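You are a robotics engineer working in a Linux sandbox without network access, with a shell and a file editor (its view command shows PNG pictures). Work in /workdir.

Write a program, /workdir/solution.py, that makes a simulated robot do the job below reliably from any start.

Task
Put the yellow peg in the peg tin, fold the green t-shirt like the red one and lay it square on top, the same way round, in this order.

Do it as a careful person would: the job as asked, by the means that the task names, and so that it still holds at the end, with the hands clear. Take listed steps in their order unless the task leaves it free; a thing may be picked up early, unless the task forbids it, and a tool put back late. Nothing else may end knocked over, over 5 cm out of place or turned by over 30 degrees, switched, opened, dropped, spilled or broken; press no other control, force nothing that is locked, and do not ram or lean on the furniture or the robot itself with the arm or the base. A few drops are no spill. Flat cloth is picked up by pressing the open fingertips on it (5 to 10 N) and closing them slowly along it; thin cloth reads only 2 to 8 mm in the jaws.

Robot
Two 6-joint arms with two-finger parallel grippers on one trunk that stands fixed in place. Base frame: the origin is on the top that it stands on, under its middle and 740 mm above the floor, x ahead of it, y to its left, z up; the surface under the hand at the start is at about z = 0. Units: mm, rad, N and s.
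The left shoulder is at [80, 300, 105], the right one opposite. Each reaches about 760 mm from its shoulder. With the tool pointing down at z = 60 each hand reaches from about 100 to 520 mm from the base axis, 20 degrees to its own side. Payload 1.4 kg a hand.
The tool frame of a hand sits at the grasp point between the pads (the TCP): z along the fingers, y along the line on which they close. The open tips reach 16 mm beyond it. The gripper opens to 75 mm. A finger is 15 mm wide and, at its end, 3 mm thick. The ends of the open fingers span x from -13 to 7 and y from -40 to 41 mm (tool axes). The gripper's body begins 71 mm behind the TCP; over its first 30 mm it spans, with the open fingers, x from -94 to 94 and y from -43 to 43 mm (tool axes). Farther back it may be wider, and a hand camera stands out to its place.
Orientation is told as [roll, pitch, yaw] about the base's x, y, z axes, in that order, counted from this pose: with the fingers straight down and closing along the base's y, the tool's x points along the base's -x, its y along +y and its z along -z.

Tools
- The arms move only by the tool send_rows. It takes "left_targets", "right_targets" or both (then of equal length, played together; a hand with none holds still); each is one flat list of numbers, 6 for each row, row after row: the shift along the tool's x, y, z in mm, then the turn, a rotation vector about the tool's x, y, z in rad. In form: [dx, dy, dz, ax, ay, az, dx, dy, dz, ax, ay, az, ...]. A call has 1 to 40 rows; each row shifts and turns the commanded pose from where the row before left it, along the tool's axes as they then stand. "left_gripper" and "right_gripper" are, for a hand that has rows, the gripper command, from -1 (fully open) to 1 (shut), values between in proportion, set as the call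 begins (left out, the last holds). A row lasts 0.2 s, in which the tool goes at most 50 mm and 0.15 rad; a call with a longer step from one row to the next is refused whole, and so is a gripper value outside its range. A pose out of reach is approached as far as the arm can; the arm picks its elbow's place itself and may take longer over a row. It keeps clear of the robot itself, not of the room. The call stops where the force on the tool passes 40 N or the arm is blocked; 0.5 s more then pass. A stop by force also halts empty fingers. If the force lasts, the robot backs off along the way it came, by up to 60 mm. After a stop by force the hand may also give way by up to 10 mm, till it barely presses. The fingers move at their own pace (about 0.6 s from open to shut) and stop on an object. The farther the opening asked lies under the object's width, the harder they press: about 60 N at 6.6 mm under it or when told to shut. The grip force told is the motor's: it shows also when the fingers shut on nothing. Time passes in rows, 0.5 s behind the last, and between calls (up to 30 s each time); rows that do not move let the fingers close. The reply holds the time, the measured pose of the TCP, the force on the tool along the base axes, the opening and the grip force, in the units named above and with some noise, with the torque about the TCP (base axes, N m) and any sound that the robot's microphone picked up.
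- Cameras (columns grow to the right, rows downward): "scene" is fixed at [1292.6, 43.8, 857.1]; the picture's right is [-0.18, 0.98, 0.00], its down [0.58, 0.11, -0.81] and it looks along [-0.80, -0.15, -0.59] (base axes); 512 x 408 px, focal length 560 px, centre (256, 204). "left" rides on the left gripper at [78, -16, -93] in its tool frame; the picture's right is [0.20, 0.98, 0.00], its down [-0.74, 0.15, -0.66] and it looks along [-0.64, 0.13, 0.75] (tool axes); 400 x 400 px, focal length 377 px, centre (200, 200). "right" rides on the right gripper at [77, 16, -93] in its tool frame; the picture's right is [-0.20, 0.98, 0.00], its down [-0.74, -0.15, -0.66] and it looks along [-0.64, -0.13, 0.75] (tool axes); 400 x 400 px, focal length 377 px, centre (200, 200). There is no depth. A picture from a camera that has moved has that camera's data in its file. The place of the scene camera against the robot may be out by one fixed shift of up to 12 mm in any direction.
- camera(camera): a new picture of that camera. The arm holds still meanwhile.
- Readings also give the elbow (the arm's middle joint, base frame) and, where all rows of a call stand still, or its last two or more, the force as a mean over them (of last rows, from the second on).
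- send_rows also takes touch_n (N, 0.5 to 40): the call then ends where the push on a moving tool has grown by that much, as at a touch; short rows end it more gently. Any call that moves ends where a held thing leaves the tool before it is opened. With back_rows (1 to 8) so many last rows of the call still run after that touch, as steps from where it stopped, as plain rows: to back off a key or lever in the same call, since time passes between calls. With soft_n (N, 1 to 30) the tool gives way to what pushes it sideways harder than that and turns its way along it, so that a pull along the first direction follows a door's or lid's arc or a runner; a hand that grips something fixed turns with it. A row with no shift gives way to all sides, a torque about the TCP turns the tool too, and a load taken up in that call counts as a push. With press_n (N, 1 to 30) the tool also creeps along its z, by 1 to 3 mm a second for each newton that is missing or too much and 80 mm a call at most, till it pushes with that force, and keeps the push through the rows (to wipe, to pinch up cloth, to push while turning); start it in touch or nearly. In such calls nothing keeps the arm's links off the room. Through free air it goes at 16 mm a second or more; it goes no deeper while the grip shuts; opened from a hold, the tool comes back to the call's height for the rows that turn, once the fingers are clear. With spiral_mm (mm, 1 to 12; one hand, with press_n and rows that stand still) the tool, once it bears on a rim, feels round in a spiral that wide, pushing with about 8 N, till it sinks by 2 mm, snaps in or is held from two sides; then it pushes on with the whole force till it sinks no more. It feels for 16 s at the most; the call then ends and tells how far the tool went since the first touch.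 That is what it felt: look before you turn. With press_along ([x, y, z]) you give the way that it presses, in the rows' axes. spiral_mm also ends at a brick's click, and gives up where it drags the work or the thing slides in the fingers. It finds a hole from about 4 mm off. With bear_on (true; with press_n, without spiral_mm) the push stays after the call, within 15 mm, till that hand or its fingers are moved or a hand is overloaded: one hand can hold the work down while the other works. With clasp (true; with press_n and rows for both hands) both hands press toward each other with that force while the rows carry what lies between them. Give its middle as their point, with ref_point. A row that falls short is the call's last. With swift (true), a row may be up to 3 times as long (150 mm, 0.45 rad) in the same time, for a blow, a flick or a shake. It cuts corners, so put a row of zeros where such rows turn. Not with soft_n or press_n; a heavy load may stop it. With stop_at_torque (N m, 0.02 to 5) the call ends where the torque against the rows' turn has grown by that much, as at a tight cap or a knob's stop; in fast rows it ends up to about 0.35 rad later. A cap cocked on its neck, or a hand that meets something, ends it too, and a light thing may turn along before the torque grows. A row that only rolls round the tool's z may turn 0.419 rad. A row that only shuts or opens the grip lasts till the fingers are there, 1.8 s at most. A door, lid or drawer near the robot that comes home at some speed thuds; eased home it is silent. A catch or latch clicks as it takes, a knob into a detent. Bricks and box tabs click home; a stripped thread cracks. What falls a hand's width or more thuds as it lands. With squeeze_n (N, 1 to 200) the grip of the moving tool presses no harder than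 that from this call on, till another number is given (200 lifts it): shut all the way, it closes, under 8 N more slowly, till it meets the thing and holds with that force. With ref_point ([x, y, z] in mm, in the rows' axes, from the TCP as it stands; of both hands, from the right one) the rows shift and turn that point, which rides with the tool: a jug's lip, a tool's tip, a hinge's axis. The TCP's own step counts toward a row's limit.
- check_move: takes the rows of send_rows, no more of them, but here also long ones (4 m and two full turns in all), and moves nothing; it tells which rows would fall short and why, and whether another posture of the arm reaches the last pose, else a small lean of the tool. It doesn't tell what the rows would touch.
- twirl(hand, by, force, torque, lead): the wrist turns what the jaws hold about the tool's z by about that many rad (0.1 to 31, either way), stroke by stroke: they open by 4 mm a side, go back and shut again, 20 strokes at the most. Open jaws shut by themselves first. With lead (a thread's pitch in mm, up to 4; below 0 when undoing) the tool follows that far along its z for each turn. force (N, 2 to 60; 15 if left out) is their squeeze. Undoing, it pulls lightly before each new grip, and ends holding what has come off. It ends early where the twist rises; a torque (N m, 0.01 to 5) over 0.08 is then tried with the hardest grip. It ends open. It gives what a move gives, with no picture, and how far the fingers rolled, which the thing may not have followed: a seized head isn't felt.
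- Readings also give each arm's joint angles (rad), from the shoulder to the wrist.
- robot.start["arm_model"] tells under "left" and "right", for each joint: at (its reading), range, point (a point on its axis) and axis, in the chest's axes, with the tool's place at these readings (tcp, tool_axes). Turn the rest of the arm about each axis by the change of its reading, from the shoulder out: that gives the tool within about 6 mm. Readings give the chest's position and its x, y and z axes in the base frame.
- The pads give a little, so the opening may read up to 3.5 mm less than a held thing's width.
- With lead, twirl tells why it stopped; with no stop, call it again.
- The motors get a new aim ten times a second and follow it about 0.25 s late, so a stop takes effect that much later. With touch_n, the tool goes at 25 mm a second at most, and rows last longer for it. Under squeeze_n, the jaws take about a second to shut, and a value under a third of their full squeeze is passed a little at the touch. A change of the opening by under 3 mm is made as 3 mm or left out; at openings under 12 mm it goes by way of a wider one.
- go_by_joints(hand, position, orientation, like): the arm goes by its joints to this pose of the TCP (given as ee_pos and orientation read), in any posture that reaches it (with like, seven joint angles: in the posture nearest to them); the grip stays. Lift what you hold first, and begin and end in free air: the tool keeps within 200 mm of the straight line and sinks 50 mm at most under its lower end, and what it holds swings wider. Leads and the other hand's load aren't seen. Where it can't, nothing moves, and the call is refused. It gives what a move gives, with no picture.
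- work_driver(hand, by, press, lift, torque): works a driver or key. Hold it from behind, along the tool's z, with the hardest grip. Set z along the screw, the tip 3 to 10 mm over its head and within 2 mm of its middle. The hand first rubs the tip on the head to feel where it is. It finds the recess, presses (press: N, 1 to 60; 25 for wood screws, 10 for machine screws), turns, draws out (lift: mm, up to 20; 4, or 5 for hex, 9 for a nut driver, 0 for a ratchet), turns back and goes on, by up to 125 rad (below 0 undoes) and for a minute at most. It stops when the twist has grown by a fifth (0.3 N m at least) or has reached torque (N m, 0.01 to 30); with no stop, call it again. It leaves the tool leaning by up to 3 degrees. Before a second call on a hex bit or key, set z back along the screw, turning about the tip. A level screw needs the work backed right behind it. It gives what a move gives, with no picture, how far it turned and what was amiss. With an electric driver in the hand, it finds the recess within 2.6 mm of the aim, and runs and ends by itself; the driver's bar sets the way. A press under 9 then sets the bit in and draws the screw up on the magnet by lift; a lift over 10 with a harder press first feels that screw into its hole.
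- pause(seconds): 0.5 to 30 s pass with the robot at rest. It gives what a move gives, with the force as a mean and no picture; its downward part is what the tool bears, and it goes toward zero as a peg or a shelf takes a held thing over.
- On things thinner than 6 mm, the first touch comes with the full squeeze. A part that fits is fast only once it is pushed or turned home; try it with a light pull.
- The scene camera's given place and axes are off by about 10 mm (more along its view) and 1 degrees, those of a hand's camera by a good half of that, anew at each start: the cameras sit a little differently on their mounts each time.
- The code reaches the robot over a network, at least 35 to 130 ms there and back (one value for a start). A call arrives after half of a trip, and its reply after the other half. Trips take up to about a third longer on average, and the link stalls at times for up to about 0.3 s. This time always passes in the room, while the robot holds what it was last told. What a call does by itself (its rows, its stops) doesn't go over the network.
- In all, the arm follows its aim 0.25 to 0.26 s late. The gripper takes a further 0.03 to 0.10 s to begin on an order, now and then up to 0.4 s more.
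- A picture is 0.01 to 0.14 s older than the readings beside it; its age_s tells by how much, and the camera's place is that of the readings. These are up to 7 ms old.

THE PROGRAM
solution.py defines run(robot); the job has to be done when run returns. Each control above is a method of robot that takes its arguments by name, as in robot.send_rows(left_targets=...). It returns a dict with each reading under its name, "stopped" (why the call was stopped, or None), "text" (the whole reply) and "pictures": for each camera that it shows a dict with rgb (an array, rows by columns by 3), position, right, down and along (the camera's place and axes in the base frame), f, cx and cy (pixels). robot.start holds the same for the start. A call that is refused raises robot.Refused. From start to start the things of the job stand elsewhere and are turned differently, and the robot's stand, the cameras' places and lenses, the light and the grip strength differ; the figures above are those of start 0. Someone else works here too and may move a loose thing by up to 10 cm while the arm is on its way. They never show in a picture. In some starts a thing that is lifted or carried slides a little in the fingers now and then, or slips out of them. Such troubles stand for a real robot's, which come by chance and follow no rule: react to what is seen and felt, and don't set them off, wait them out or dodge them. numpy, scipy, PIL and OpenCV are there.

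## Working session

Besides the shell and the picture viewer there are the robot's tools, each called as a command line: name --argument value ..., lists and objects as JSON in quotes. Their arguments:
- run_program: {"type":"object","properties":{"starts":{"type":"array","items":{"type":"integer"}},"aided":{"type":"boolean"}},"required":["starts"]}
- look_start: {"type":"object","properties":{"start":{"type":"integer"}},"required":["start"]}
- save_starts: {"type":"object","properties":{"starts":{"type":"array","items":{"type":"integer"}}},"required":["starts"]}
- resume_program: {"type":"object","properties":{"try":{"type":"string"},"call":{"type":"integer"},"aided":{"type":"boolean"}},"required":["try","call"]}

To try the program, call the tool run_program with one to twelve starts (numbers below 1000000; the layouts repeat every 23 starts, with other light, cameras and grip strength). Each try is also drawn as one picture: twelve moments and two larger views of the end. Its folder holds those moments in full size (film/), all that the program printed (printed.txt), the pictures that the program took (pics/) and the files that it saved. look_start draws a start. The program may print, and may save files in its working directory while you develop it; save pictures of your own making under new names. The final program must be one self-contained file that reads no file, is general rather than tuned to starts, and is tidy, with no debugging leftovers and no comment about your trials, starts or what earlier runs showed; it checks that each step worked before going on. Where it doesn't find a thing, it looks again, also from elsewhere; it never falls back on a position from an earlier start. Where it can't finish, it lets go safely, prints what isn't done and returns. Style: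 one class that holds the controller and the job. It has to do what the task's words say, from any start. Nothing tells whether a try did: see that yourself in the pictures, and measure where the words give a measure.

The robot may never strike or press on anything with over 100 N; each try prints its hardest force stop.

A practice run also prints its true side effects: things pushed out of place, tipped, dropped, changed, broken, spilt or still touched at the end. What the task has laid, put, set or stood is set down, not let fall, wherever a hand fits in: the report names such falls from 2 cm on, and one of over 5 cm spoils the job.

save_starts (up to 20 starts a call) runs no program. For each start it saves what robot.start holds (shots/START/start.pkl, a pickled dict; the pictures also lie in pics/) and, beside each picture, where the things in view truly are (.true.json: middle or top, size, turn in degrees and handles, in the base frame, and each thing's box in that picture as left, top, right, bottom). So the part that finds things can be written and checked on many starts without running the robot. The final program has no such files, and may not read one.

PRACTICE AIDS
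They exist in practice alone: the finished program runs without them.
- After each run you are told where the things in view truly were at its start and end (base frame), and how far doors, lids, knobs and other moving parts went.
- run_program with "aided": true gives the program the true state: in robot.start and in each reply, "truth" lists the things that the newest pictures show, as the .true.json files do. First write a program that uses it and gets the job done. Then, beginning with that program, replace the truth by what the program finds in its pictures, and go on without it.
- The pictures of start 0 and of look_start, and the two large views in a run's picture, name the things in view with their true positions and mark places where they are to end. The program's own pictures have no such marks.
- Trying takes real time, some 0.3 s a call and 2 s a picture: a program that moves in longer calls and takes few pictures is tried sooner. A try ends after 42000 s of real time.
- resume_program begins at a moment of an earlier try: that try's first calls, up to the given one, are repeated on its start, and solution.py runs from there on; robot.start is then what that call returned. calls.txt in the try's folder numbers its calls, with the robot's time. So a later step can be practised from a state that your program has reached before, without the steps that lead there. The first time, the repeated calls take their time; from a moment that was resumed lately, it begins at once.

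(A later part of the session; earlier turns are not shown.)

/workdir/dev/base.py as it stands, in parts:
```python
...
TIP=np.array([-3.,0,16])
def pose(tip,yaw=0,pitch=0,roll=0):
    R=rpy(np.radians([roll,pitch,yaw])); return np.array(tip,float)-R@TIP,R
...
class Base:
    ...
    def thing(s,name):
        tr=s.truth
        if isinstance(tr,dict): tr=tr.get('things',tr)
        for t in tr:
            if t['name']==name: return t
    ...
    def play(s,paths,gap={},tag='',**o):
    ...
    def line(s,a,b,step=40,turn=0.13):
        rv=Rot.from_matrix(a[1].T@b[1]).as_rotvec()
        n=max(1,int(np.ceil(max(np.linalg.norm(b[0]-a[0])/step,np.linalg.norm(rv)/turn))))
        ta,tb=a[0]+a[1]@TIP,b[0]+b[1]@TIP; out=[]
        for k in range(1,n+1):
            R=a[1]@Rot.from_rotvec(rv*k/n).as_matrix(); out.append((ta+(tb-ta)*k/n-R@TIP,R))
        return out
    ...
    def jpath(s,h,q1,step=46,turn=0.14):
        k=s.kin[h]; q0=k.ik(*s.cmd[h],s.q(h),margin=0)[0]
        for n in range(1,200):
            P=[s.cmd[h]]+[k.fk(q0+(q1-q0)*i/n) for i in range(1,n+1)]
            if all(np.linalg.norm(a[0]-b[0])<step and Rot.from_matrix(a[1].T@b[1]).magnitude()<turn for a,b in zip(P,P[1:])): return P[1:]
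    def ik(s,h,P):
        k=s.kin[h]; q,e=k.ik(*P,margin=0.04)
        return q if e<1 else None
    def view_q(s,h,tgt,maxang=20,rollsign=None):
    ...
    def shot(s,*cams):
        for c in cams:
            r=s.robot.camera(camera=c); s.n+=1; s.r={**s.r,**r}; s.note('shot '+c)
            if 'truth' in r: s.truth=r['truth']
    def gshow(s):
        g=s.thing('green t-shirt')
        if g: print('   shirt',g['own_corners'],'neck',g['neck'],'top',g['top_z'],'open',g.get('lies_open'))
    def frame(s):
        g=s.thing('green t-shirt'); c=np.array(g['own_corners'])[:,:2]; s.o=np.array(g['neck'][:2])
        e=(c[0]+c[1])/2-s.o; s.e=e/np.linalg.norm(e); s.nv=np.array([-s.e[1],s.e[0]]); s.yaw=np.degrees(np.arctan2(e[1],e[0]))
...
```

View /workdir/view/t.png

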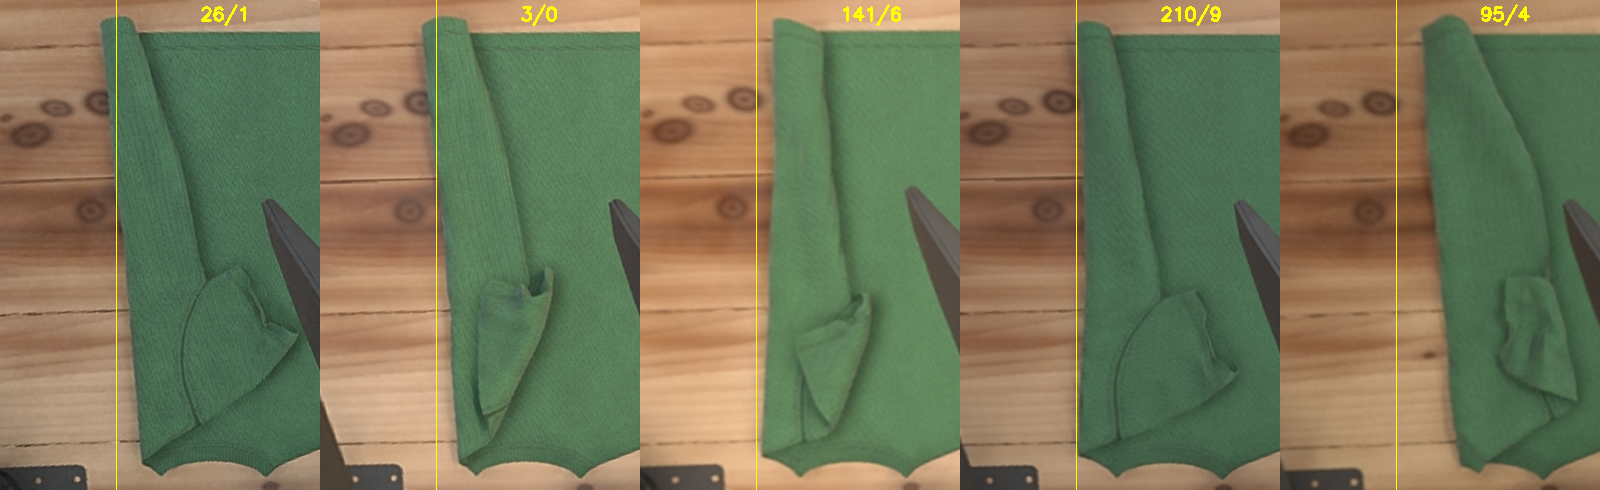

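```bash
cd /workdir; cat > solution.py <<'E'
import sys; sys.path.insert(0,'/workdir/dev')
from base import *
F=94.5
def arc(a,b,peak,bow=0,n=12,z0=14,z1=16):
    a,b=np.array(a,float),np.array(b,float); out=[]
    for t in np.linspace(0,np.pi,n+1)[1:]:
        w=(1-np.cos(t))/2; p=a+(b-a)*w; z=z0+(z1-z0)*w
        out.append((p[0]+bow*np.sin(t),p[1],z+(peak-z)*np.sin(t)))
    return out
class J(Base):
    def uv(s,i):
        d=np.array(s.thing('green t-shirt')['own_corners'][i][:2])-s.o; return np.array([d@s.e,d@s.nv])
    def fold(s,h,a,b,peak,n=12,opening=40,yaw=0,swift=False):
        pitch=-8 if a[0]<300 else -22
        P=lambda u,v,z: pose(s.W(u,v,z),s.yaw+yaw,pitch)
        path=s.jpath(h,s.ik(h,P(*a,50))); path+=s.line(path[-1],P(*a,12),25); path+=s.line(path[-1],P(*a,-8 if a[0]<300 else -12),12)
        s.play({h:path},{h:opening},'approach'); s.shot(h)
        z=(s.cmd[h][0]+s.cmd[h][1]@TIP)[2]
        s.play({h:[P(*a,z-0.2*i) for i in range(1,5)]},{h:0},'close')
        W=[P(*a,14)]+[P(*w) for w in arc(a,b,peak,n=n)]
        s.play({h:W},tag='arc',**({'swift':True} if swift else {})); s.shot(h)
        s.play({h:[P(*b,17),P(*b,18)]+s.line(P(*b,18),P(b[0],b[1]-8,55),20)+s.line(P(b[0],b[1]-8,55),pose([330,380,130],0,-15),48)},{h:30},'release')
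        s.shot('right'); s.gshow()
    def go(s):
        s.frame(); k=(s.start-3)//23
        q=s.view_q('right',s.W(260,130,0),35,-1)
        s.play({'right':s.jpath('right',q)},tag='view'); s.shot('right'); s.gshow()
        M=(137,222); mir=lambda a,du=0,dv=0:(a[0]+du,2*F-a[1]+dv)
        if k==0: s.fold('left',M,mir(M,-20),45,n=9)
        if k==1: s.fold('left',M,mir(M,-15),65,n=9)
        if k==9: s.fold('left',M,mir(M,-15),65,n=4,swift=True)
        if k in(2,3):
            s.fold('left',M,mir(M,-45),90) if k==2 else s.fold('left',M,mir(M,-25),130)
            s.fold('left',tuple(s.uv(0)+[-14,-10]),(415,48),50,n=8)
        if 4<=k<=8:
            u,du,ds={4:(350,0,-10),5:(410,0,-10),6:(300,0,-10),7:(410,-25,0),8:(410,10,-15)}[k]
            s.fold('left',(u,159),(u+du,48),45,n=8)
            s.fold('left',tuple(s.uv(3)+[45,-30]),mir(M,ds,10),55)
def run(robot): J(robot).go()
E
python3 dev/fake.py 3 26 49 72 95 118 141 164 187 210 2>&1 | grep -E "==|!!|Error" | cut -c1-100 | tr '\n' ' '
```

```text
===== 3 ===== 26 ===== 49 ===== 72 ===== 95 ===== 118 ===== 141 ===== 164 ===== 187 ===== 210 
```

run_program --starts '[3,26,49,72,95,118,141,164,187,210]' --aided true

```text
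start 3: the program ran to its end; ended at 17 s after 9 calls; force stops 0; side effects: none; picture: runs/007_start3/film.png
truly, at the start (base frame, mm): yellow peg middle [563.0, -205.0, 8.0], turned -58.0 degrees; camp tin top [492.0, -324.0, 4.0], turned 95.0 degrees; green t-shirt middle [296.0, 48.0, 2.0], its own corners (two of the hem, then the upper outer ends) [[532.0, 208.0, 2.0], [523.0, -125.0, 2.0], [174.0, -201.0, 3.0], [189.0, 303.0, 2.0]], the middle of its top edge [93.0, 54.0, 2.0], 100% lying open; dolly peg middle [487.0, -343.0, 12.0], turned 5.0 degrees; peg tin middle [492.0, -324.0, 18.0], turned 95.0 degrees; dolly peg middle [501.0, -361.0, 12.0], turned -175.0 degrees; folded red t-shirt middle [444.0, 461.0, 31.0], turned 104.0 degrees; folded blue t-shirt middle [442.0, 463.0, 10.0], turned 102.0 degrees; lamp battery middle [270.0, -620.0, 141.0], turned 94.0 degrees; battery charger middle [440.0, -680.0, 150.0], turned -90.0 degrees; lamp battery middle [270.0, -700.0, 141.0], turned 97.0 degrees
truly, at the end (base frame, mm): yellow peg middle [563.0, -205.0, 8.0], turned -58.0 degrees; camp tin top [492.0, -324.0, 4.0], turned 95.0 degrees; green t-shirt middle [294.0, 27.0, 5.0], its own corners (two of the hem, then the upper outer ends) [[526.0, 91.0, 8.0], [517.0, -121.0, 2.0], [170.0, -189.0, 2.0], [224.0, 54.0, 23.0]], the middle of its top edge [97.0, 67.0, 2.0], 79% lying open; folded red t-shirt middle [444.0, 461.0, 31.0], turned 104.0 degrees; folded blue t-shirt middle [442.0, 463.0, 10.0], turned 102.0 degrees

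start 26: the program ran to its end; ended at 21 s after 9 calls; force stops 0; side effects: none; picture: runs/007_start26/film.png
truly, at the start (base frame, mm): yellow peg middle [563.0, -205.0, 8.0], turned -58.0 degrees; camp tin top [492.0, -324.0, 4.0], turned 95.0 degrees; green t-shirt middle [296.0, 48.0, 2.0], its own corners (two of the hem, then the upper outer ends) [[532.0, 208.0, 2.0], [523.0, -125.0, 2.0], [174.0, -201.0, 3.0], [189.0, 303.0, 2.0]], the middle of its top edge [93.0, 54.0, 2.0], 100% lying open; dolly peg middle [487.0, -343.0, 12.0], turned 5.0 degrees; peg tin middle [492.0, -324.0, 18.0], turned 95.0 degrees; dolly peg middle [501.0, -361.0, 12.0], turned -175.0 degrees; folded red t-shirt middle [444.0, 461.0, 31.0], turned 104.0 degrees; folded blue t-shirt middle [442.0, 463.0, 10.0], turned 102.0 degrees; lamp battery middle [270.0, -620.0, 141.0], turned 94.0 degrees; battery charger middle [440.0, -680.0, 150.0], turned -90.0 degrees; lamp battery middle [270.0, -700.0, 141.0], turned 97.0 degrees
truly, at the end (base frame, mm): yellow peg middle [563.0, -205.0, 8.0], turned -58.0 degrees; camp tin top [492.0, -324.0, 4.0], turned 95.0 degrees; green t-shirt middle [290.0, 30.0, 5.0], its own corners (two of the hem, then the upper outer ends) [[520.0, 105.0, 7.0], [511.0, -112.0, 2.0], [167.0, -179.0, 1.0], [183.0, 54.0, 25.0]], the middle of its top edge [93.0, 78.0, 2.0], 76% lying open; folded red t-shirt middle [444.0, 461.0, 31.0], turned 104.0 degrees; folded blue t-shirt middle [442.0, 463.0, 10.0], turned 102.0 degrees

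start 49: the program ran to its end; ended at 32 s after 16 calls; force stops 0; side effects: none; picture: runs/007_start49/film.png
truly, at the start (base frame, mm): yellow peg middle [563.0, -205.0, 8.0], turned -58.0 degrees; camp tin top [492.0, -324.0, 4.0], turned 95.0 degrees; green t-shirt middle [296.0, 48.0, 2.0], its own corners (two of the hem, then the upper outer ends) [[532.0, 208.0, 2.0], [523.0, -125.0, 2.0], [174.0, -201.0, 3.0], [189.0, 303.0, 2.0]], the middle of its top edge [93.0, 54.0, 2.0], 100% lying open; dolly peg middle [487.0, -343.0, 12.0], turned 5.0 degrees; peg tin middle [492.0, -324.0, 18.0], turned 95.0 degrees; dolly peg middle [501.0, -361.0, 12.0], turned -175.0 degrees; folded red t-shirt middle [444.0, 461.0, 31.0], turned 104.0 degrees; folded blue t-shirt middle [442.0, 463.0, 10.0], turned 102.0 degrees; lamp battery middle [270.0, -620.0, 141.0], turned 94.0 degrees
truly, at the end (base frame, mm): yellow peg middle [563.0, -205.0, 8.0], turned -58.0 degrees; camp tin top [492.0, -324.0, 4.0], turned 95.0 degrees; green t-shirt middle [284.0, 30.0, 5.0], its own corners (two of the hem, then the upper outer ends) [[445.0, 197.0, 2.0], [514.0, -105.0, 2.0], [168.0, -181.0, 2.0], [164.0, 65.0, 21.0]], the middle of its top edge [93.0, 75.0, 2.0], 76% lying open; folded red t-shirt middle [444.0, 461.0, 31.0], turned 104.0 degrees; folded blue t-shirt middle [442.0, 463.0, 10.0], turned 102.0 degrees

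start 72: the program ran to its end; ended at 33 s after 16 calls; force stops 0; side effects: none; picture: runs/007_start72/film.png
truly, at the start (base frame, mm): yellow peg middle [563.0, -205.0, 8.0], turned -58.0 degrees; camp tin top [492.0, -324.0, 4.0], turned 95.0 degrees; green t-shirt middle [296.0, 48.0, 2.0], its own corners (two of the hem, then the upper outer ends) [[532.0, 208.0, 2.0], [523.0, -125.0, 2.0], [174.0, -201.0, 3.0], [189.0, 303.0, 2.0]], the middle of its top edge [93.0, 54.0, 2.0], 100% lying open; dolly peg middle [487.0, -343.0, 12.0], turned 5.0 degrees; peg tin middle [492.0, -324.0, 18.0], turned 95.0 degrees; dolly peg middle [501.0, -361.0, 12.0], turned -175.0 degrees; folded red t-shirt middle [444.0, 461.0, 31.0], turned 104.0 degrees; folded blue t-shirt middle [442.0, 463.0, 10.0], turned 102.0 degrees; lamp battery middle [270.0, -620.0, 141.0], turned 94.0 degrees; battery charger middle [440.0, -680.0, 150.0], turned -90.0 degrees; battery charger power button middle [482.0, -728.0, 183.0], slid to -0.0 (shut 0.0, open 3.0)
truly, at the end (base frame, mm): yellow peg middle [563.0, -205.0, 8.0], turned -58.0 degrees; camp tin top [492.0, -324.0, 4.0], turned 95.0 degrees; green t-shirt middle [291.0, 32.0, 6.0], its own corners (two of the hem, then the upper outer ends) [[518.0, 99.0, 34.0], [516.0, -85.0, 13.0], [165.0, -176.0, 2.0], [190.0, 53.0, 23.0]], the middle of its top edge [94.0, 82.0, 2.0], 74% lying open; folded red t-shirt middle [444.0, 461.0, 31.0], turned 104.0 degrees; folded blue t-shirt middle [442.0, 463.0, 10.0], turned 102.0 degrees
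truly, parts that move: battery charger power button slides from 0 (shut) to 3 (open) mm: -0 at the start, -0 to -0 on the way, -0 at the end

start 95: the program ran to its end; ended at 25 s after 16 calls; force stops 0; side effects: none; picture: runs/007_start95/film.png
truly, at the start (base frame, mm): yellow peg middle [563.0, -205.0, 8.0], turned -58.0 degrees; camp tin top [492.0, -324.0, 4.0], turned 95.0 degrees; green t-shirt middle [296.0, 48.0, 2.0], its own corners (two of the hem, then the upper outer ends) [[532.0, 208.0, 2.0], [523.0, -125.0, 2.0], [174.0, -201.0, 3.0], [189.0, 303.0, 2.0]], the middle of its top edge [93.0, 54.0, 2.0], 100% lying open; dolly peg middle [487.0, -343.0, 12.0], turned 5.0 degrees; peg tin middle [492.0, -324.0, 18.0], turned 95.0 degrees; dolly peg middle [501.0, -361.0, 12.0], turned -175.0 degrees; folded red t-shirt middle [444.0, 461.0, 31.0], turned 104.0 degrees; folded blue t-shirt middle [442.0, 463.0, 10.0], turned 102.0 degrees
truly, at the end (base frame, mm): yellow peg middle [563.0, -205.0, 8.0], turned -58.0 degrees; camp tin top [492.0, -324.0, 4.0], turned 95.0 degrees; green t-shirt middle [303.0, 30.0, 5.0], its own corners (two of the hem, then the upper outer ends) [[516.0, 84.0, 17.0], [536.0, -103.0, 2.0], [186.0, -191.0, 2.0], [190.0, 32.0, 27.0]], the middle of its top edge [108.0, 65.0, 2.0], 79% lying open; folded red t-shirt middle [444.0, 461.0, 31.0], turned 104.0 degrees; folded blue t-shirt middle [442.0, 463.0, 10.0], turned 102.0 degrees

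start 118: the program ran to its end; ended at 27 s after 16 calls; force stops 0; side effects: none; picture: runs/007_start118/film.png
truly, at the start (base frame, mm): yellow peg middle [563.0, -205.0, 8.0], turned -58.0 degrees; camp tin top [492.0, -324.0, 4.0], turned 95.0 degrees; green t-shirt middle [296.0, 48.0, 2.0], its own corners (two of the hem, then the upper outer ends) [[532.0, 208.0, 2.0], [523.0, -125.0, 2.0], [174.0, -201.0, 3.0], [189.0, 303.0, 2.0]], the middle of its top edge [93.0, 54.0, 2.0], 100% lying open; dolly peg middle [487.0, -343.0, 12.0], turned 5.0 degrees; peg tin middle [492.0, -324.0, 18.0], turned 95.0 degrees; dolly peg middle [501.0, -361.0, 12.0], turned -175.0 degrees; folded red t-shirt middle [444.0, 461.0, 31.0], turned 104.0 degrees; folded blue t-shirt middle [442.0, 463.0, 10.0], turned 102.0 degrees; lamp battery middle [270.0, -620.0, 141.0], turned 94.0 degrees; battery charger middle [440.0, -680.0, 150.0], turned -90.0 degrees
truly, at the end (base frame, mm): yellow peg middle [563.0, -205.0, 8.0], turned -58.0 degrees; camp tin top [492.0, -324.0, 4.0], turned 95.0 degrees; green t-shirt middle [305.0, 28.0, 5.0], its own corners (two of the hem, then the upper outer ends) [[509.0, 82.0, 9.0], [537.0, -109.0, 2.0], [187.0, -192.0, 2.0], [187.0, 22.0, 18.0]], the middle of its top edge [109.0, 64.0, 2.0], 78% lying open; folded red t-shirt middle [444.0, 461.0, 31.0], turned 104.0 degrees; folded blue t-shirt middle [442.0, 463.0, 10.0], turned 102.0 degrees

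start 141: the program ran to its end; ended at 27 s after 16 calls; force stops 0; side effects: none; picture: runs/007_start141/film.png
truly, at the start (base frame, mm): yellow peg middle [563.0, -205.0, 8.0], turned -58.0 degrees; camp tin top [492.0, -324.0, 4.0], turned 95.0 degrees; green t-shirt middle [296.0, 48.0, 2.0], its own corners (two of the hem, then the upper outer ends) [[532.0, 208.0, 2.0], [523.0, -125.0, 2.0], [174.0, -201.0, 3.0], [189.0, 303.0, 2.0]], the middle of its top edge [93.0, 54.0, 2.0], 100% lying open; dolly peg middle [487.0, -343.0, 12.0], turned 5.0 degrees; peg tin middle [492.0, -324.0, 18.0], turned 95.0 degrees; dolly peg middle [501.0, -361.0, 12.0], turned -175.0 degrees; folded red t-shirt middle [444.0, 461.0, 31.0], turned 104.0 degrees; folded blue t-shirt middle [442.0, 463.0, 10.0], turned 102.0 degrees
truly, at the end (base frame, mm): yellow peg middle [563.0, -205.0, 8.0], turned -58.0 degrees; camp tin top [492.0, -324.0, 4.0], turned 95.0 degrees; green t-shirt middle [303.0, 36.0, 5.0], its own corners (two of the hem, then the upper outer ends) [[515.0, 92.0, 11.0], [534.0, -100.0, 2.0], [183.0, -186.0, 2.0], [221.0, 72.0, 20.0]], the middle of its top edge [108.0, 71.0, 2.0], 78% lying open; folded red t-shirt middle [444.0, 461.0, 31.0], turned 104.0 degrees; folded blue t-shirt middle [442.0, 463.0, 10.0], turned 102.0 degrees

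start 164: the program ran to its end; ended at 30 s after 16 calls; force stops 0; side effects: none; picture: runs/007_start164/film.png
truly, at the start (base frame, mm): yellow peg middle [563.0, -205.0, 8.0], turned -58.0 degrees; camp tin top [492.0, -324.0, 4.0], turned 95.0 degrees; green t-shirt middle [296.0, 48.0, 2.0], its own corners (two of the hem, then the upper outer ends) [[532.0, 208.0, 2.0], [523.0, -125.0, 2.0], [174.0, -201.0, 3.0], [189.0, 303.0, 2.0]], the middle of its top edge [93.0, 54.0, 2.0], 100% lying open; dolly peg middle [487.0, -343.0, 12.0], turned 5.0 degrees; peg tin middle [492.0, -324.0, 18.0], turned 95.0 degrees; dolly peg middle [501.0, -361.0, 12.0], turned -175.0 degrees; folded red t-shirt middle [444.0, 461.0, 31.0], turned 104.0 degrees; folded blue t-shirt middle [442.0, 463.0, 10.0], turned 102.0 degrees; kitchen scale tare button middle [65.0, -594.0, 139.0], slid to -0.0 (shut 0.0, open 2.0)
truly, at the end (base frame, mm): yellow peg middle [563.0, -205.0, 8.0], turned -58.0 degrees; camp tin top [492.0, -324.0, 4.0], turned 95.0 degrees; green t-shirt middle [302.0, 38.0, 5.0], its own corners (two of the hem, then the upper outer ends) [[488.0, 89.0, 12.0], [525.0, -103.0, 2.0], [178.0, -172.0, 1.0], [211.0, 70.0, 23.0]], the middle of its top edge [105.0, 84.0, 2.0], 75% lying open; folded red t-shirt middle [444.0, 461.0, 31.0], turned 104.0 degrees; folded blue t-shirt middle [442.0, 463.0, 10.0], turned 102.0 degrees
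truly, parts that move: kitchen scale tare button slides from 0 (shut) to 2 (open) mm: -0 at the start, -0 to -0 on the way, -0 at the end

start 187: the program ran to its end; ended at 26 s after 16 calls; force stops 0; side effects: none; picture: runs/007_start187/film.png
truly, at the start (base frame, mm): yellow peg middle [563.0, -205.0, 8.0], turned -58.0 degrees; camp tin top [492.0, -324.0, 4.0], turned 95.0 degrees; green t-shirt middle [296.0, 48.0, 2.0], its own corners (two of the hem, then the upper outer ends) [[532.0, 208.0, 2.0], [523.0, -125.0, 2.0], [174.0, -201.0, 3.0], [189.0, 303.0, 2.0]], the middle of its top edge [93.0, 54.0, 2.0], 100% lying open; dolly peg middle [487.0, -343.0, 12.0], turned 5.0 degrees; peg tin middle [492.0, -324.0, 18.0], turned 95.0 degrees; dolly peg middle [501.0, -361.0, 12.0], turned -175.0 degrees; folded red t-shirt middle [444.0, 461.0, 31.0], turned 104.0 degrees; folded blue t-shirt middle [442.0, 463.0, 10.0], turned 102.0 degrees; battery charger middle [440.0, -680.0, 150.0], turned -90.0 degrees
truly, at the end (base frame, mm): yellow peg middle [563.0, -205.0, 8.0], turned -58.0 degrees; camp tin top [492.0, -324.0, 4.0], turned 95.0 degrees; green t-shirt middle [307.0, 27.0, 5.0], its own corners (two of the hem, then the upper outer ends) [[530.0, 95.0, 13.0], [538.0, -109.0, 2.0], [189.0, -192.0, 2.0], [194.0, 49.0, 32.0]], the middle of its top edge [109.0, 62.0, 2.0], 78% lying open; folded red t-shirt middle [444.0, 461.0, 31.0], turned 104.0 degrees; folded blue t-shirt middle [442.0, 463.0, 10.0], turned 102.0 degrees

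start 210: the program ran to its end; ended at 20 s after 9 calls; force stops 0; side effects: none; picture: runs/007_start210/film.png
truly, at the start (base frame, mm): yellow peg middle [563.0, -205.0, 8.0], turned -58.0 degrees; camp tin top [492.0, -324.0, 4.0], turned 95.0 degrees; green t-shirt middle [296.0, 48.0, 2.0], its own corners (two of the hem, then the upper outer ends) [[532.0, 208.0, 2.0], [523.0, -125.0, 2.0], [174.0, -201.0, 3.0], [189.0, 303.0, 2.0]], the middle of its top edge [93.0, 54.0, 2.0], 100% lying open; dolly peg middle [487.0, -343.0, 12.0], turned 5.0 degrees; peg tin middle [492.0, -324.0, 18.0], turned 95.0 degrees; dolly peg middle [501.0, -361.0, 12.0], turned -175.0 degrees; folded red t-shirt middle [444.0, 461.0, 31.0], turned 104.0 degrees; folded blue t-shirt middle [442.0, 463.0, 10.0], turned 102.0 degrees; lamp battery middle [270.0, -620.0, 141.0], turned 94.0 degrees; battery charger middle [440.0, -680.0, 150.0], turned -90.0 degrees; lamp battery middle [270.0, -700.0, 141.0], turned 97.0 degrees
truly, at the end (base frame, mm): yellow peg middle [563.0, -205.0, 8.0], turned -58.0 degrees; camp tin top [492.0, -324.0, 4.0], turned 95.0 degrees; green t-shirt middle [290.0, 29.0, 5.0], its own corners (two of the hem, then the upper outer ends) [[523.0, 84.0, 8.0], [512.0, -115.0, 2.0], [167.0, -180.0, 1.0], [207.0, 71.0, 30.0]], the middle of its top edge [93.0, 76.0, 2.0], 76% lying open; folded red t-shirt middle [444.0, 461.0, 31.0], turned 104.0 degrees; folded blue t-shirt middle [442.0, 463.0, 10.0], turned 102.0 degrees
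```

```bash
cd /workdir; ls; ls runs | tail -20; cat dev/base.py; cat solution.py
```

```text
dev
pics
runs
shots
solution.py
start0
view
006_start164
006_start187
006_start210
006_start233
006_start256
006_start26
006_start3
006_start49
006_start72
006_start95
007_start118
007_start141
007_start164
007_start187
007_start210
007_start26
007_start3
007_start49
007_start72
007_start95
import os,sys,time,pickle,numpy as np
from scipy.spatial.transform import Rotation as Rot
from scipy.optimize import minimize
from kin import Kin,rpy,R0
SIDES=('left','right'); SG={'left':1,'right':-1}
TIP=np.array([-3.,0,16])
def pose(tip,yaw=0,pitch=0,roll=0):
    R=rpy(np.radians([roll,pitch,yaw])); return np.array(tip,float)-R@TIP,R
def gcmd(gap): return float(np.clip(1-gap/37.5,-1,1))
class Base:
    def __init__(s,robot):
        if 'fake' not in os.getcwd(): sys.stdout=open('out.txt','w',buffering=1)
        s.robot=robot; s.r=robot.start; s.log=[]; s.t0=time.time(); s.n=0
        s.kin={h:Kin(s.r,h) for h in SIDES}
        s.cmd={h:s.meas(h) for h in SIDES}
        s.cp={'left':np.array([78,-16,-93.]),'right':np.array([77,16,-93.])}
        s.cR={'left':np.array([[.2034,.9791,0],[-.7372,.1532,-.658],[-.6443,.1338,.753]]).T,'right':np.array([[-.2034,.9791,0],[-.7372,-.1532,-.658],[-.6443,-.1338,.753]]).T}
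        s.truth=s.r.get('truth')
        s.start=int(os.getcwd().split('start')[-1].split('_')[0])
    def meas(s,h): return np.array(s.r[h+'_ee_pos']),rpy(s.r[h+'_orientation'])
    def tip(s,h): p,R=s.meas(h); return p+R@TIP
    def q(s,h): return np.array(s.r[h+'_joint angles'])[[0,1,3,4,5,6]]
    def thing(s,name):
        tr=s.truth
        if isinstance(tr,dict): tr=tr.get('things',tr)
        for t in tr:
            if t['name']==name: return t
    def note(s,tag):
        s.log.append(dict(tag=tag,cmd=dict(s.cmd),r={k:v for k,v in s.r.items() if k not in('pictures','arm_model')},wall=time.time()-s.t0))
        pickle.dump(s.log,open('log.pkl','wb'))
    def play(s,paths,gap={},tag='',**o):
        n=max(len(p) for p in paths.values())
        for a in range(0,n,40):
            kw=dict(o)
            for h,P in paths.items():
                P=list(P)+[P[-1]]*(n-len(P)); rows=[]; p,R=s.cmd[h]
                for pp,RR in P[a:a+40]:
                    rows+=list(R.T@(pp-p))+list(Rot.from_matrix(R.T@RR).as_rotvec()); p,R=pp,RR
                s.cmd[h]=(p,R); kw[h+'_targets']=[float(v) for v in rows]
                if h in gap and a==0: kw[h+'_gripper']=gcmd(gap[h])
            s.r=s.robot.send_rows(**kw); s.n+=1; s.note(tag)
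            for h in paths:
                p,R=s.meas(h)
                print(f"#{s.n} t={s.r['time']} w={time.time()-s.t0:.0f} {tag} {h} tip",s.tip(h).round(1),'err',(p-s.cmd[h][0]).round(1),np.degrees(Rot.from_matrix(R@s.cmd[h][1].T).as_rotvec()).round(1),'F',s.r[h+'_contact_force'],'gap',s.r[h+'_finger_gap'],s.r['stopped'] or '',flush=True)
    def line(s,a,b,step=40,turn=0.13):
        rv=Rot.from_matrix(a[1].T@b[1]).as_rotvec()
        n=max(1,int(np.ceil(max(np.linalg.norm(b[0]-a[0])/step,np.linalg.norm(rv)/turn))))
        ta,tb=a[0]+a[1]@TIP,b[0]+b[1]@TIP; out=[]
        for k in range(1,n+1):
            R=a[1]@Rot.from_rotvec(rv*k/n).as_matrix(); out.append((ta+(tb-ta)*k/n-R@TIP,R))
        return out
    def through(s,h,poses,step=40,turn=0.13):
        out=[];a=s.cmd[h]
        for b in poses: out+=s.line(a,b,step,turn); a=b
        return out
    def jpath(s,h,q1,step=46,turn=0.14):
        k=s.kin[h]; q0=k.ik(*s.cmd[h],s.q(h),margin=0)[0]
        for n in range(1,200):
            P=[s.cmd[h]]+[k.fk(q0+(q1-q0)*i/n) for i in range(1,n+1)]
            if all(np.linalg.norm(a[0]-b[0])<step and Rot.from_matrix(a[1].T@b[1]).magnitude()<turn for a,b in zip(P,P[1:])): return P[1:]
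    def ik(s,h,P):
        k=s.kin[h]; q,e=k.ik(*P,margin=0.04)
        return q if e<1 else None
    def view_q(s,h,tgt,maxang=20,rollsign=None):
        k=s.kin[h]; sg=SG[h]; best=None
        def f(q):
            p,R=k.fk(q); c=p+R@s.cp[h]; d=R@s.cR[h]@np.array([0,-0.15,1]); d/=np.linalg.norm(d)
            v=np.array(tgt)-c; n=np.linalg.norm(v)
            return -c[2]+30000*np.sum((v/n-d)**2)+2*max(0,np.degrees(np.arccos(-v[2]/n))-maxang)**2
        az=np.arctan2(tgt[1]-300*sg,tgt[0]-60)
        rs=rollsign or 1
        q0=np.array([-sg*az-0.45*rs,-0.2,1.3,1.45,1.57-0.6*rs,2.0*rs])
        r=minimize(f,q0,bounds=[(a+.08,b-.08) for a,b in k.rng],method='L-BFGS-B',options=dict(maxiter=60))
        return r.x
    def shot(s,*cams):
        for c in cams:
            r=s.robot.camera(camera=c); s.n+=1; s.r={**s.r,**r}; s.note('shot '+c)
            if 'truth' in r: s.truth=r['truth']
    def gshow(s):
        g=s.thing('green t-shirt')
        if g: print('   shirt',g['own_corners'],'neck',g['neck'],'top',g['top_z'],'open',g.get('lies_open'))
    def frame(s):
        g=s.thing('green t-shirt'); c=np.array(g['own_corners'])[:,:2]; s.o=np.array(g['neck'][:2])
        e=(c[0]+c[1])/2-s.o; s.e=e/np.linalg.norm(e); s.nv=np.array([-s.e[1],s.e[0]]); s.yaw=np.degrees(np.arctan2(e[1],e[0]))
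    def W(s,u,v,z): return np.r_[s.o+u*s.e+v*s.nv,z]
import sys; sys.path.insert(0,'/workdir/dev')
from base import *
F=94.5
def arc(a,b,peak,bow=0,n=12,z0=14,z1=16):
    a,b=np.array(a,float),np.array(b,float); out=[]
    for t in np.linspace(0,np.pi,n+1)[1:]:
        w=(1-np.cos(t))/2; p=a+(b-a)*w; z=z0+(z1-z0)*w
        out.append((p[0]+bow*np.sin(t),p[1],z+(peak-z)*np.sin(t)))
    return out
class J(Base):
    def uv(s,i):
        d=np.array(s.thing('green t-shirt')['own_corners'][i][:2])-s.o; return np.array([d@s.e,d@s.nv])
    def fold(s,h,a,b,peak,n=12,opening=40,yaw=0,swift=False):
        pitch=-8 if a[0]<300 else -22
        P=lambda u,v,z: pose(s.W(u,v,z),s.yaw+yaw,pitch)
        path=s.jpath(h,s.ik(h,P(*a,50))); path+=s.line(path[-1],P(*a,12),25); path+=s.line(path[-1],P(*a,-8 if a[0]<300 else -12),12)
        s.play({h:path},{h:opening},'approach'); s.shot(h)
        z=(s.cmd[h][0]+s.cmd[h][1]@TIP)[2]
        s.play({h:[P(*a,z-0.2*i) for i in range(1,5)]},{h:0},'close')
        W=[P(*a,14)]+[P(*w) for w in arc(a,b,peak,n=n)]
        s.play({h:W},tag='arc',**({'swift':True} if swift else {})); s.shot(h)
        s.play({h:[P(*b,17),P(*b,18)]+s.line(P(*b,18),P(b[0],b[1]-8,55),20)+s.line(P(b[0],b[1]-8,55),pose([330,380,130],0,-15),48)},{h:30},'release')
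        s.shot('right'); s.gshow()
    def go(s):
        s.frame(); k=(s.start-3)//23
        q=s.view_q('right',s.W(260,130,0),35,-1)
        s.play({'right':s.jpath('right',q)},tag='view'); s.shot('right'); s.gshow()
        M=(137,222); mir=lambda a,du=0,dv=0:(a[0]+du,2*F-a[1]+dv)
        if k==0: s.fold('left',M,mir(M,-20),45,n=9)
        if k==1: s.fold('left',M,mir(M,-15),65,n=9)
        if k==9: s.fold('left',M,mir(M,-15),65,n=4,swift=True)
        if k in(2,3):
            s.fold('left',M,mir(M,-45),90) if k==2 else s.fold('left',M,mir(M,-25),130)
            s.fold('left',tuple(s.uv(0)+[-14,-10]),(415,48),50,n=8)
        if 4<=k<=8:
            u,du,ds={4:(350,0,-10),5:(410,0,-10),6:(300,0,-10),7:(410,-25,0),8:(410,10,-15)}[k]
            s.fold('left',(u,159),(u+du,48),45,n=8)
            s.fold('left',tuple(s.uv(3)+[45,-30]),mir(M,ds,10),55)
def run(robot): J(robot).go()
```

```bash
cd /workdir; cat dev/kin.py; cat dev/rect.py; cat dev/fake.py; python3 dev/rect.py 5 -1 runs/007_start{3,26,49,72,95,118,141,164,187,210}
```

```text
import numpy as np,pickle
from scipy.spatial.transform import Rotation as Rot
R0=np.diag([-1.,1,-1])
def rpy(o): return Rot.from_euler('xyz',o).as_matrix()@R0
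def rotm(a,t):
    x,y,z=a; K=np.array([[0,-z,y],[z,0,-x],[-y,x,0]])
    return np.eye(3)+np.sin(t)*K+(1-np.cos(t))*K@K
class Kin:
    def __init__(s,start,side):
        m=start['arm_model'][side]; J=[0,1,3,4,5,6]
        c=np.array(start['chest position'])
        s.at=np.array(m['at'])[J]; s.rng=np.array(m['range'])[J]
        s.pt=np.array(m['point'])[J]+c; a=np.array(m['axis'])[J]; s.ax=a/np.linalg.norm(a,axis=1)[:,None]
        s.tcp=np.array(m['tcp'])+c; s.R=Rot.from_matrix(np.array(m['tool_axes']).T).as_matrix()
    def fk(s,q,full=False):
        R=np.eye(3);t=np.zeros(3);P=[];A=[]
        for i in range(6):
            P.append(R@s.pt[i]+t);A.append(R@s.ax[i])
            r=rotm(s.ax[i],q[i]-s.at[i]); t=t+R@(s.pt[i]-r@s.pt[i]); R=R@r
        if full: return R@s.tcp+t,R@s.R,np.array(P),np.array(A)
        return R@s.tcp+t,R@s.R
    def setup(s):
        P,A=s.pt,s.ax
        s.W=P[4]+A[4]*((P[5]-P[4])@A[4])
        s.off=s.R.T@(s.tcp-s.W); s.r0=np.linalg.norm((P[1]-P[0])[:2])
        s.L=[np.linalg.norm(a-b) for a,b in((P[2],P[1]),(P[3],P[2]),(s.W,P[3]))]
        s.sign=np.array([np.sign(A[0][2]),1,1,1,np.sign(A[4]@-s.R[:,0]),np.sign(A[5]@-s.R[:,2])])
        s.zero=s.at-s.sign*s.geo(s.tcp,s.R)[0]
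    def geo(s,p,R):
        W=p-R@s.off; d=W-s.pt[0]; az=np.arctan2(d[1],d[0])
        M=rotm((0,0,1),-az)@R@R0
        pitch,lean,roll=np.arctan2(M[0,2],M[2,2]),-np.arcsin(np.clip(M[1,2],-1,1)),np.arctan2(M[1,0],M[1,1])
        x=np.hypot(d[0],d[1])-s.r0+s.L[2]*np.sin(pitch); z=W[2]-s.pt[1][2]+s.L[2]*np.cos(pitch)
        D=np.hypot(x,z); a,b=s.L[:2]
        bend=np.arccos(np.clip((D*D-a*a-b*b)/(2*a*b),-1,1))
        up=np.arctan2(x,z)-np.arctan2(b*np.sin(bend),a+b*np.cos(bend))
        return np.array([az,up,bend,pitch-up-bend,lean,roll]),a+b-D
    def solve(s,p,R):
        if not hasattr(s,'zero'): s.setup()
        g,spare=s.geo(p,R); q=s.zero+s.sign*g
        return q,min((q-s.rng[:,0]).min(),(s.rng[:,1]-q).min(),spare/100-0.02)
    def ik(s,p,R,q=None,margin=0.03):
        q,m=s.solve(p,R); return q,max(0,margin-m)*1000
    def ik_(s,p,R,q=None,margin=0.03,n=60):
        q=s.at.copy() if q is None else q.copy()
        for _ in range(n):
            pp,RR,P,A=s.fk(q,True)
            e=np.r_[p-pp,200*Rot.from_matrix(R@RR.T).as_rotvec()]
            if np.linalg.norm(e)<0.3: break
            Jm=np.vstack([np.cross(A,pp-P).T,200*A.T])
            d=np.linalg.solve(Jm.T@Jm+100*np.eye(6),Jm.T@e); d*=min(1,0.4/np.abs(d).max())
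            q=np.clip(q+d,s.rng[:,0]+margin,s.rng[:,1]-margin)
        return q,np.linalg.norm(e)
if __name__=='__main__':
    st=pickle.load(open('/workdir/shots/0/start.pkl','rb'))
    k=Kin(st,'left')
    for pitch in (20,0,-15,-30,-45,-60,-90):
        print('pitch',pitch)
        for z in (10,60,120,200,280,360,450):
            ok=[r for r in range(0,800,10) if k.ik(np.array([60+r,300,z]),rpy([0,np.radians(pitch),0]))[1]<1]
            print('  z',z,(ok[0],ok[-1],len(ok)*10) if ok else None)
"""rectify observer pictures with a camera fitted to the flat shirt of the first picture"""
import sys,glob,json,pickle,cv2,numpy as np,os
from scipy.optimize import least_squares
from scipy.spatial.transform import Rotation as Rot
from scipy.spatial import cKDTree
H=[(0,0),(-3,27),(-15,52),(2,80),(27,137),(88,252),(96,255),(183,203),(172,166),(434.5,166.5)]
POLY=np.array(H+[(u,-v) for u,v in H[:0:-1]],float)
def dense(P,step=1):
    return np.vstack([a+(b-a)*np.linspace(0,1,int(np.linalg.norm(b-a)/step)+1,endpoint=False)[:,None] for a,b in zip(P,np.roll(P,-1,0))])
def load(f):
    j=json.load(open(f[:-4]+'.json')); j['bgr']=cv2.imread(f); j['R']=np.array([j['right'],j['down'],j['along']]).T; j['p']=np.array(j['position']); return j
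def green(b):
    b=cv2.GaussianBlur(b.astype('f4'),(0,0),0.8); return (b[...,1]>1.08*b[...,2]+2)&(b[...,1]>b[...,0])
def edge(c):
    b=cv2.GaussianBlur(c['bgr'].astype('f4'),(0,0),0.8); g=green(c['bgr']); wood=(b[...,2]>1.25*b[...,0]+15)&(b[...,2]>b[...,1]+8)
    e=g&cv2.dilate((~g).astype('u1'),np.ones((3,3)))&cv2.dilate(wood.astype('u1'),np.ones((5,5)))
    return np.argwhere(e)[:,::-1].astype(float)
def back(c,px,z=3):
    d=np.c_[(px[:,0]+.5-c['cx'])/c['f'],(px[:,1]+.5-c['cy'])/c['f'],np.ones(len(px))]@c['R'].T
    return c['p']+d*((z-c['p'][2])/d[:,2])[:,None]
def frame(g):
    c=np.array(g['own_corners'])[:,:2]; o=np.array(g['neck'][:2]); e=(c[0]+c[1])/2-o; e/=np.linalg.norm(e); return o,np.array([e,[-e[1],e[0]]])
def fit(c,g):
    o,A=frame(g); tr=cKDTree(o+dense(POLY)@A); px=edge(c)
    def cam(x): return {**c,'R':Rot.from_rotvec(x[:3]).as_matrix()@c['R'],'p':c['p']+x[3:]}
    x=np.zeros(6)
    for fs in (20,5,2): x=least_squares(lambda x:np.r_[tr.query(back(cam(x),px)[:,:2])[0],x[3:]/2],x,loss='soft_l1',f_scale=fs,x_scale=[.01]*3+[5]*3).x
    return x
def rect(c,x,org,A,u=(-60,480),v=(-280,280),s=1,z=6):
    R=Rot.from_rotvec(x[:3]).as_matrix()@c['R']; p=c['p']+x[3:]
    U,V=np.meshgrid(np.arange(u[1],u[0],-1/s),np.arange(v[1],v[0],-1/s),indexing='ij')
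    P=(np.dstack([org[0]+U*A[0,0]+V*A[1,0],org[1]+U*A[0,1]+V*A[1,1],U*0+z])-p)@R
    return cv2.remap(c['bgr'],(P[...,0]/P[...,2]*c['f']+c['cx']-.5).astype('f4'),(P[...,1]/P[...,2]*c['f']+c['cy']-.5).astype('f4'),cv2.INTER_CUBIC)
def truths(d): 
    out=[]
    for e in pickle.load(open(d+'/log.pkl','rb')):
        if e['tag'].startswith('shot'): out+=[t for t in e['r'].get('truth',[]) if t['name']=='green t-shirt']
    return out
if __name__=='__main__':
    cols=int(sys.argv[1]); which=[int(a) for a in sys.argv[2].split(',')]; ims=[]
    for d in sys.argv[3:]:
        F=sorted(glob.glob(d+'/pics/*right.png'))[1:]; T=truths(d); x=fit(load(F[0]),T[0]); print(d,np.degrees(x[:3]).round(1),x[3:].round())
        o,A=frame(T[0]); c=np.array(T[-1]['own_corners'])[1,:2]-T[-1]['neck'][:2]
        a=np.arctan2(c[1],c[0])+np.arctan2(166.5,434.5); A=np.array([[np.cos(a),np.sin(a)],[-np.sin(a),np.cos(a)]]); o=np.array(T[-1]['neck'][:2])
        for w in which:
            im=rect(load(F[w]),x,o,A,u=(-30,460),v=(-110,210))
            for v in (94,):cv2.line(im,(210-v,0),(210-v,500),(0,255,255),1)
            cv2.putText(im,d.split('start')[1]+'/'+str((int(d.split('start')[1])-3)//23),(200,20),0,.6,(0,255,255),2); ims.append(im)
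    while len(ims)%cols: ims.append(ims[0]*0)
    cv2.imwrite('/workdir/view/t.png',np.vstack([np.hstack(ims[i:i+cols]) for i in range(0,len(ims),cols)]))
"""kinematic stand-in, only to catch programming errors before a real try"""
import sys,os,pickle,json,numpy as np,importlib.util
sys.path.insert(0,'/workdir/dev')
from kin import *
class Fake:
    class Refused(Exception): pass
    def __init__(s,i):
        s.start=pickle.load(open(f'/workdir/shots/{i}/start.pkl','rb'))
        T={}
        for c in ('scene','left','right'):
            for t in json.load(open(f'/workdir/shots/{i}/pics/000_{c}.true.json'))['things']: T[t['name']]=t
        s.start['truth']=list(T.values()); s.r=dict(s.start)
        s.k={h:Kin(s.start,h) for h in('left','right')}; s.q={h:s.k[h].at.copy() for h in s.k}
        s.c={h:(np.array(s.r[h+'_ee_pos']),rpy(s.r[h+'_orientation'])) for h in s.k}; s.trace=[]
    def send_rows(s,**kw):
        s.r=dict(s.r); m=3 if kw.get('swift') else 1
        rows={h:np.array(kw[h+'_targets']).reshape(-1,6) for h in s.k if h+'_targets' in kw}
        n=len(next(iter(rows.values()))); assert 1<=n<=40
        for i in range(n):
            for h,rr in rows.items():
                r=rr[i]; assert np.linalg.norm(r[:3])<=50*m and np.linalg.norm(r[3:])<=.15*m,r
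                p,R=s.c[h]; s.c[h]=(p+R@r[:3],R@Rot.from_rotvec(r[3:]).as_matrix())
                s.q[h],e=s.k[h].ik(*s.c[h],s.q[h],margin=0)
                if e>2: print('   !! short',h,i,round(e),s.c[h][0].round(),s.q[h].round(2))
            s.trace.append({h:s.q[h].copy() for h in s.q})
        for h in rows:
            p,R=s.k[h].fk(s.q[h]); s.r[h+'_ee_pos']=list(p); s.r[h+'_orientation']=list(Rot.from_matrix(R@R0).as_euler('xyz'))
            s.r[h+'_joint angles']=list(np.insert(s.q[h],2,0))
            if h+'_gripper' in kw: s.r[h+'_finger_gap']=max(4,37.5*(1-kw[h+'_gripper']))
        s.r['time']=round(s.r['time']+.2*n+.6,1); return s.r
    def camera(s,camera): return {k:s.r[k] for k in ('pictures','truth','text','stopped')}
    def pause(s,seconds): return s.r
if __name__=='__main__':
    sp=importlib.util.spec_from_file_location('sol','/workdir/solution.py'); m=importlib.util.module_from_spec(sp); sp.loader.exec_module(m)
    for a in sys.argv[1:]:
        i=int(a); d=f'/tmp/fake/0_start{i}'; os.makedirs(d,exist_ok=True); os.chdir(d); print('=====',i)
        m.run(Fake(i if os.path.exists(f'/workdir/shots/{i}') else i%23))
runs/007_start3 [-2.4 -1.9  0.9] [-26.  22.   3.]
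runs/007_start26 [-1.1 -1.3  1.5] [-15.  -1.  -7.]
runs/007_start49 [-1.2 -1.2  0.6] [-18.   2.  -9.]
runs/007_start72 [-1.8 -2.1  1.7] [-11.  -3. -12.]
runs/007_start95 [-1.6 -1.6  0. ] [-17.   6.  -1.]
runs/007_start118 [-2.2 -1.4  0.8] [-13.  18.  -6.]
runs/007_start141 [-1.7 -1.4  0.7] [-17.  -3.   2.]
runs/007_start164 [-1.6 -1.5  1.2] [-20.   8. -10.]
runs/007_start187 [-1.4 -1.4  1.6] [-16.  -2.  -3.]
runs/007_start210 [-1.9 -1.5  1.5] [-20.   3.   5.]
```

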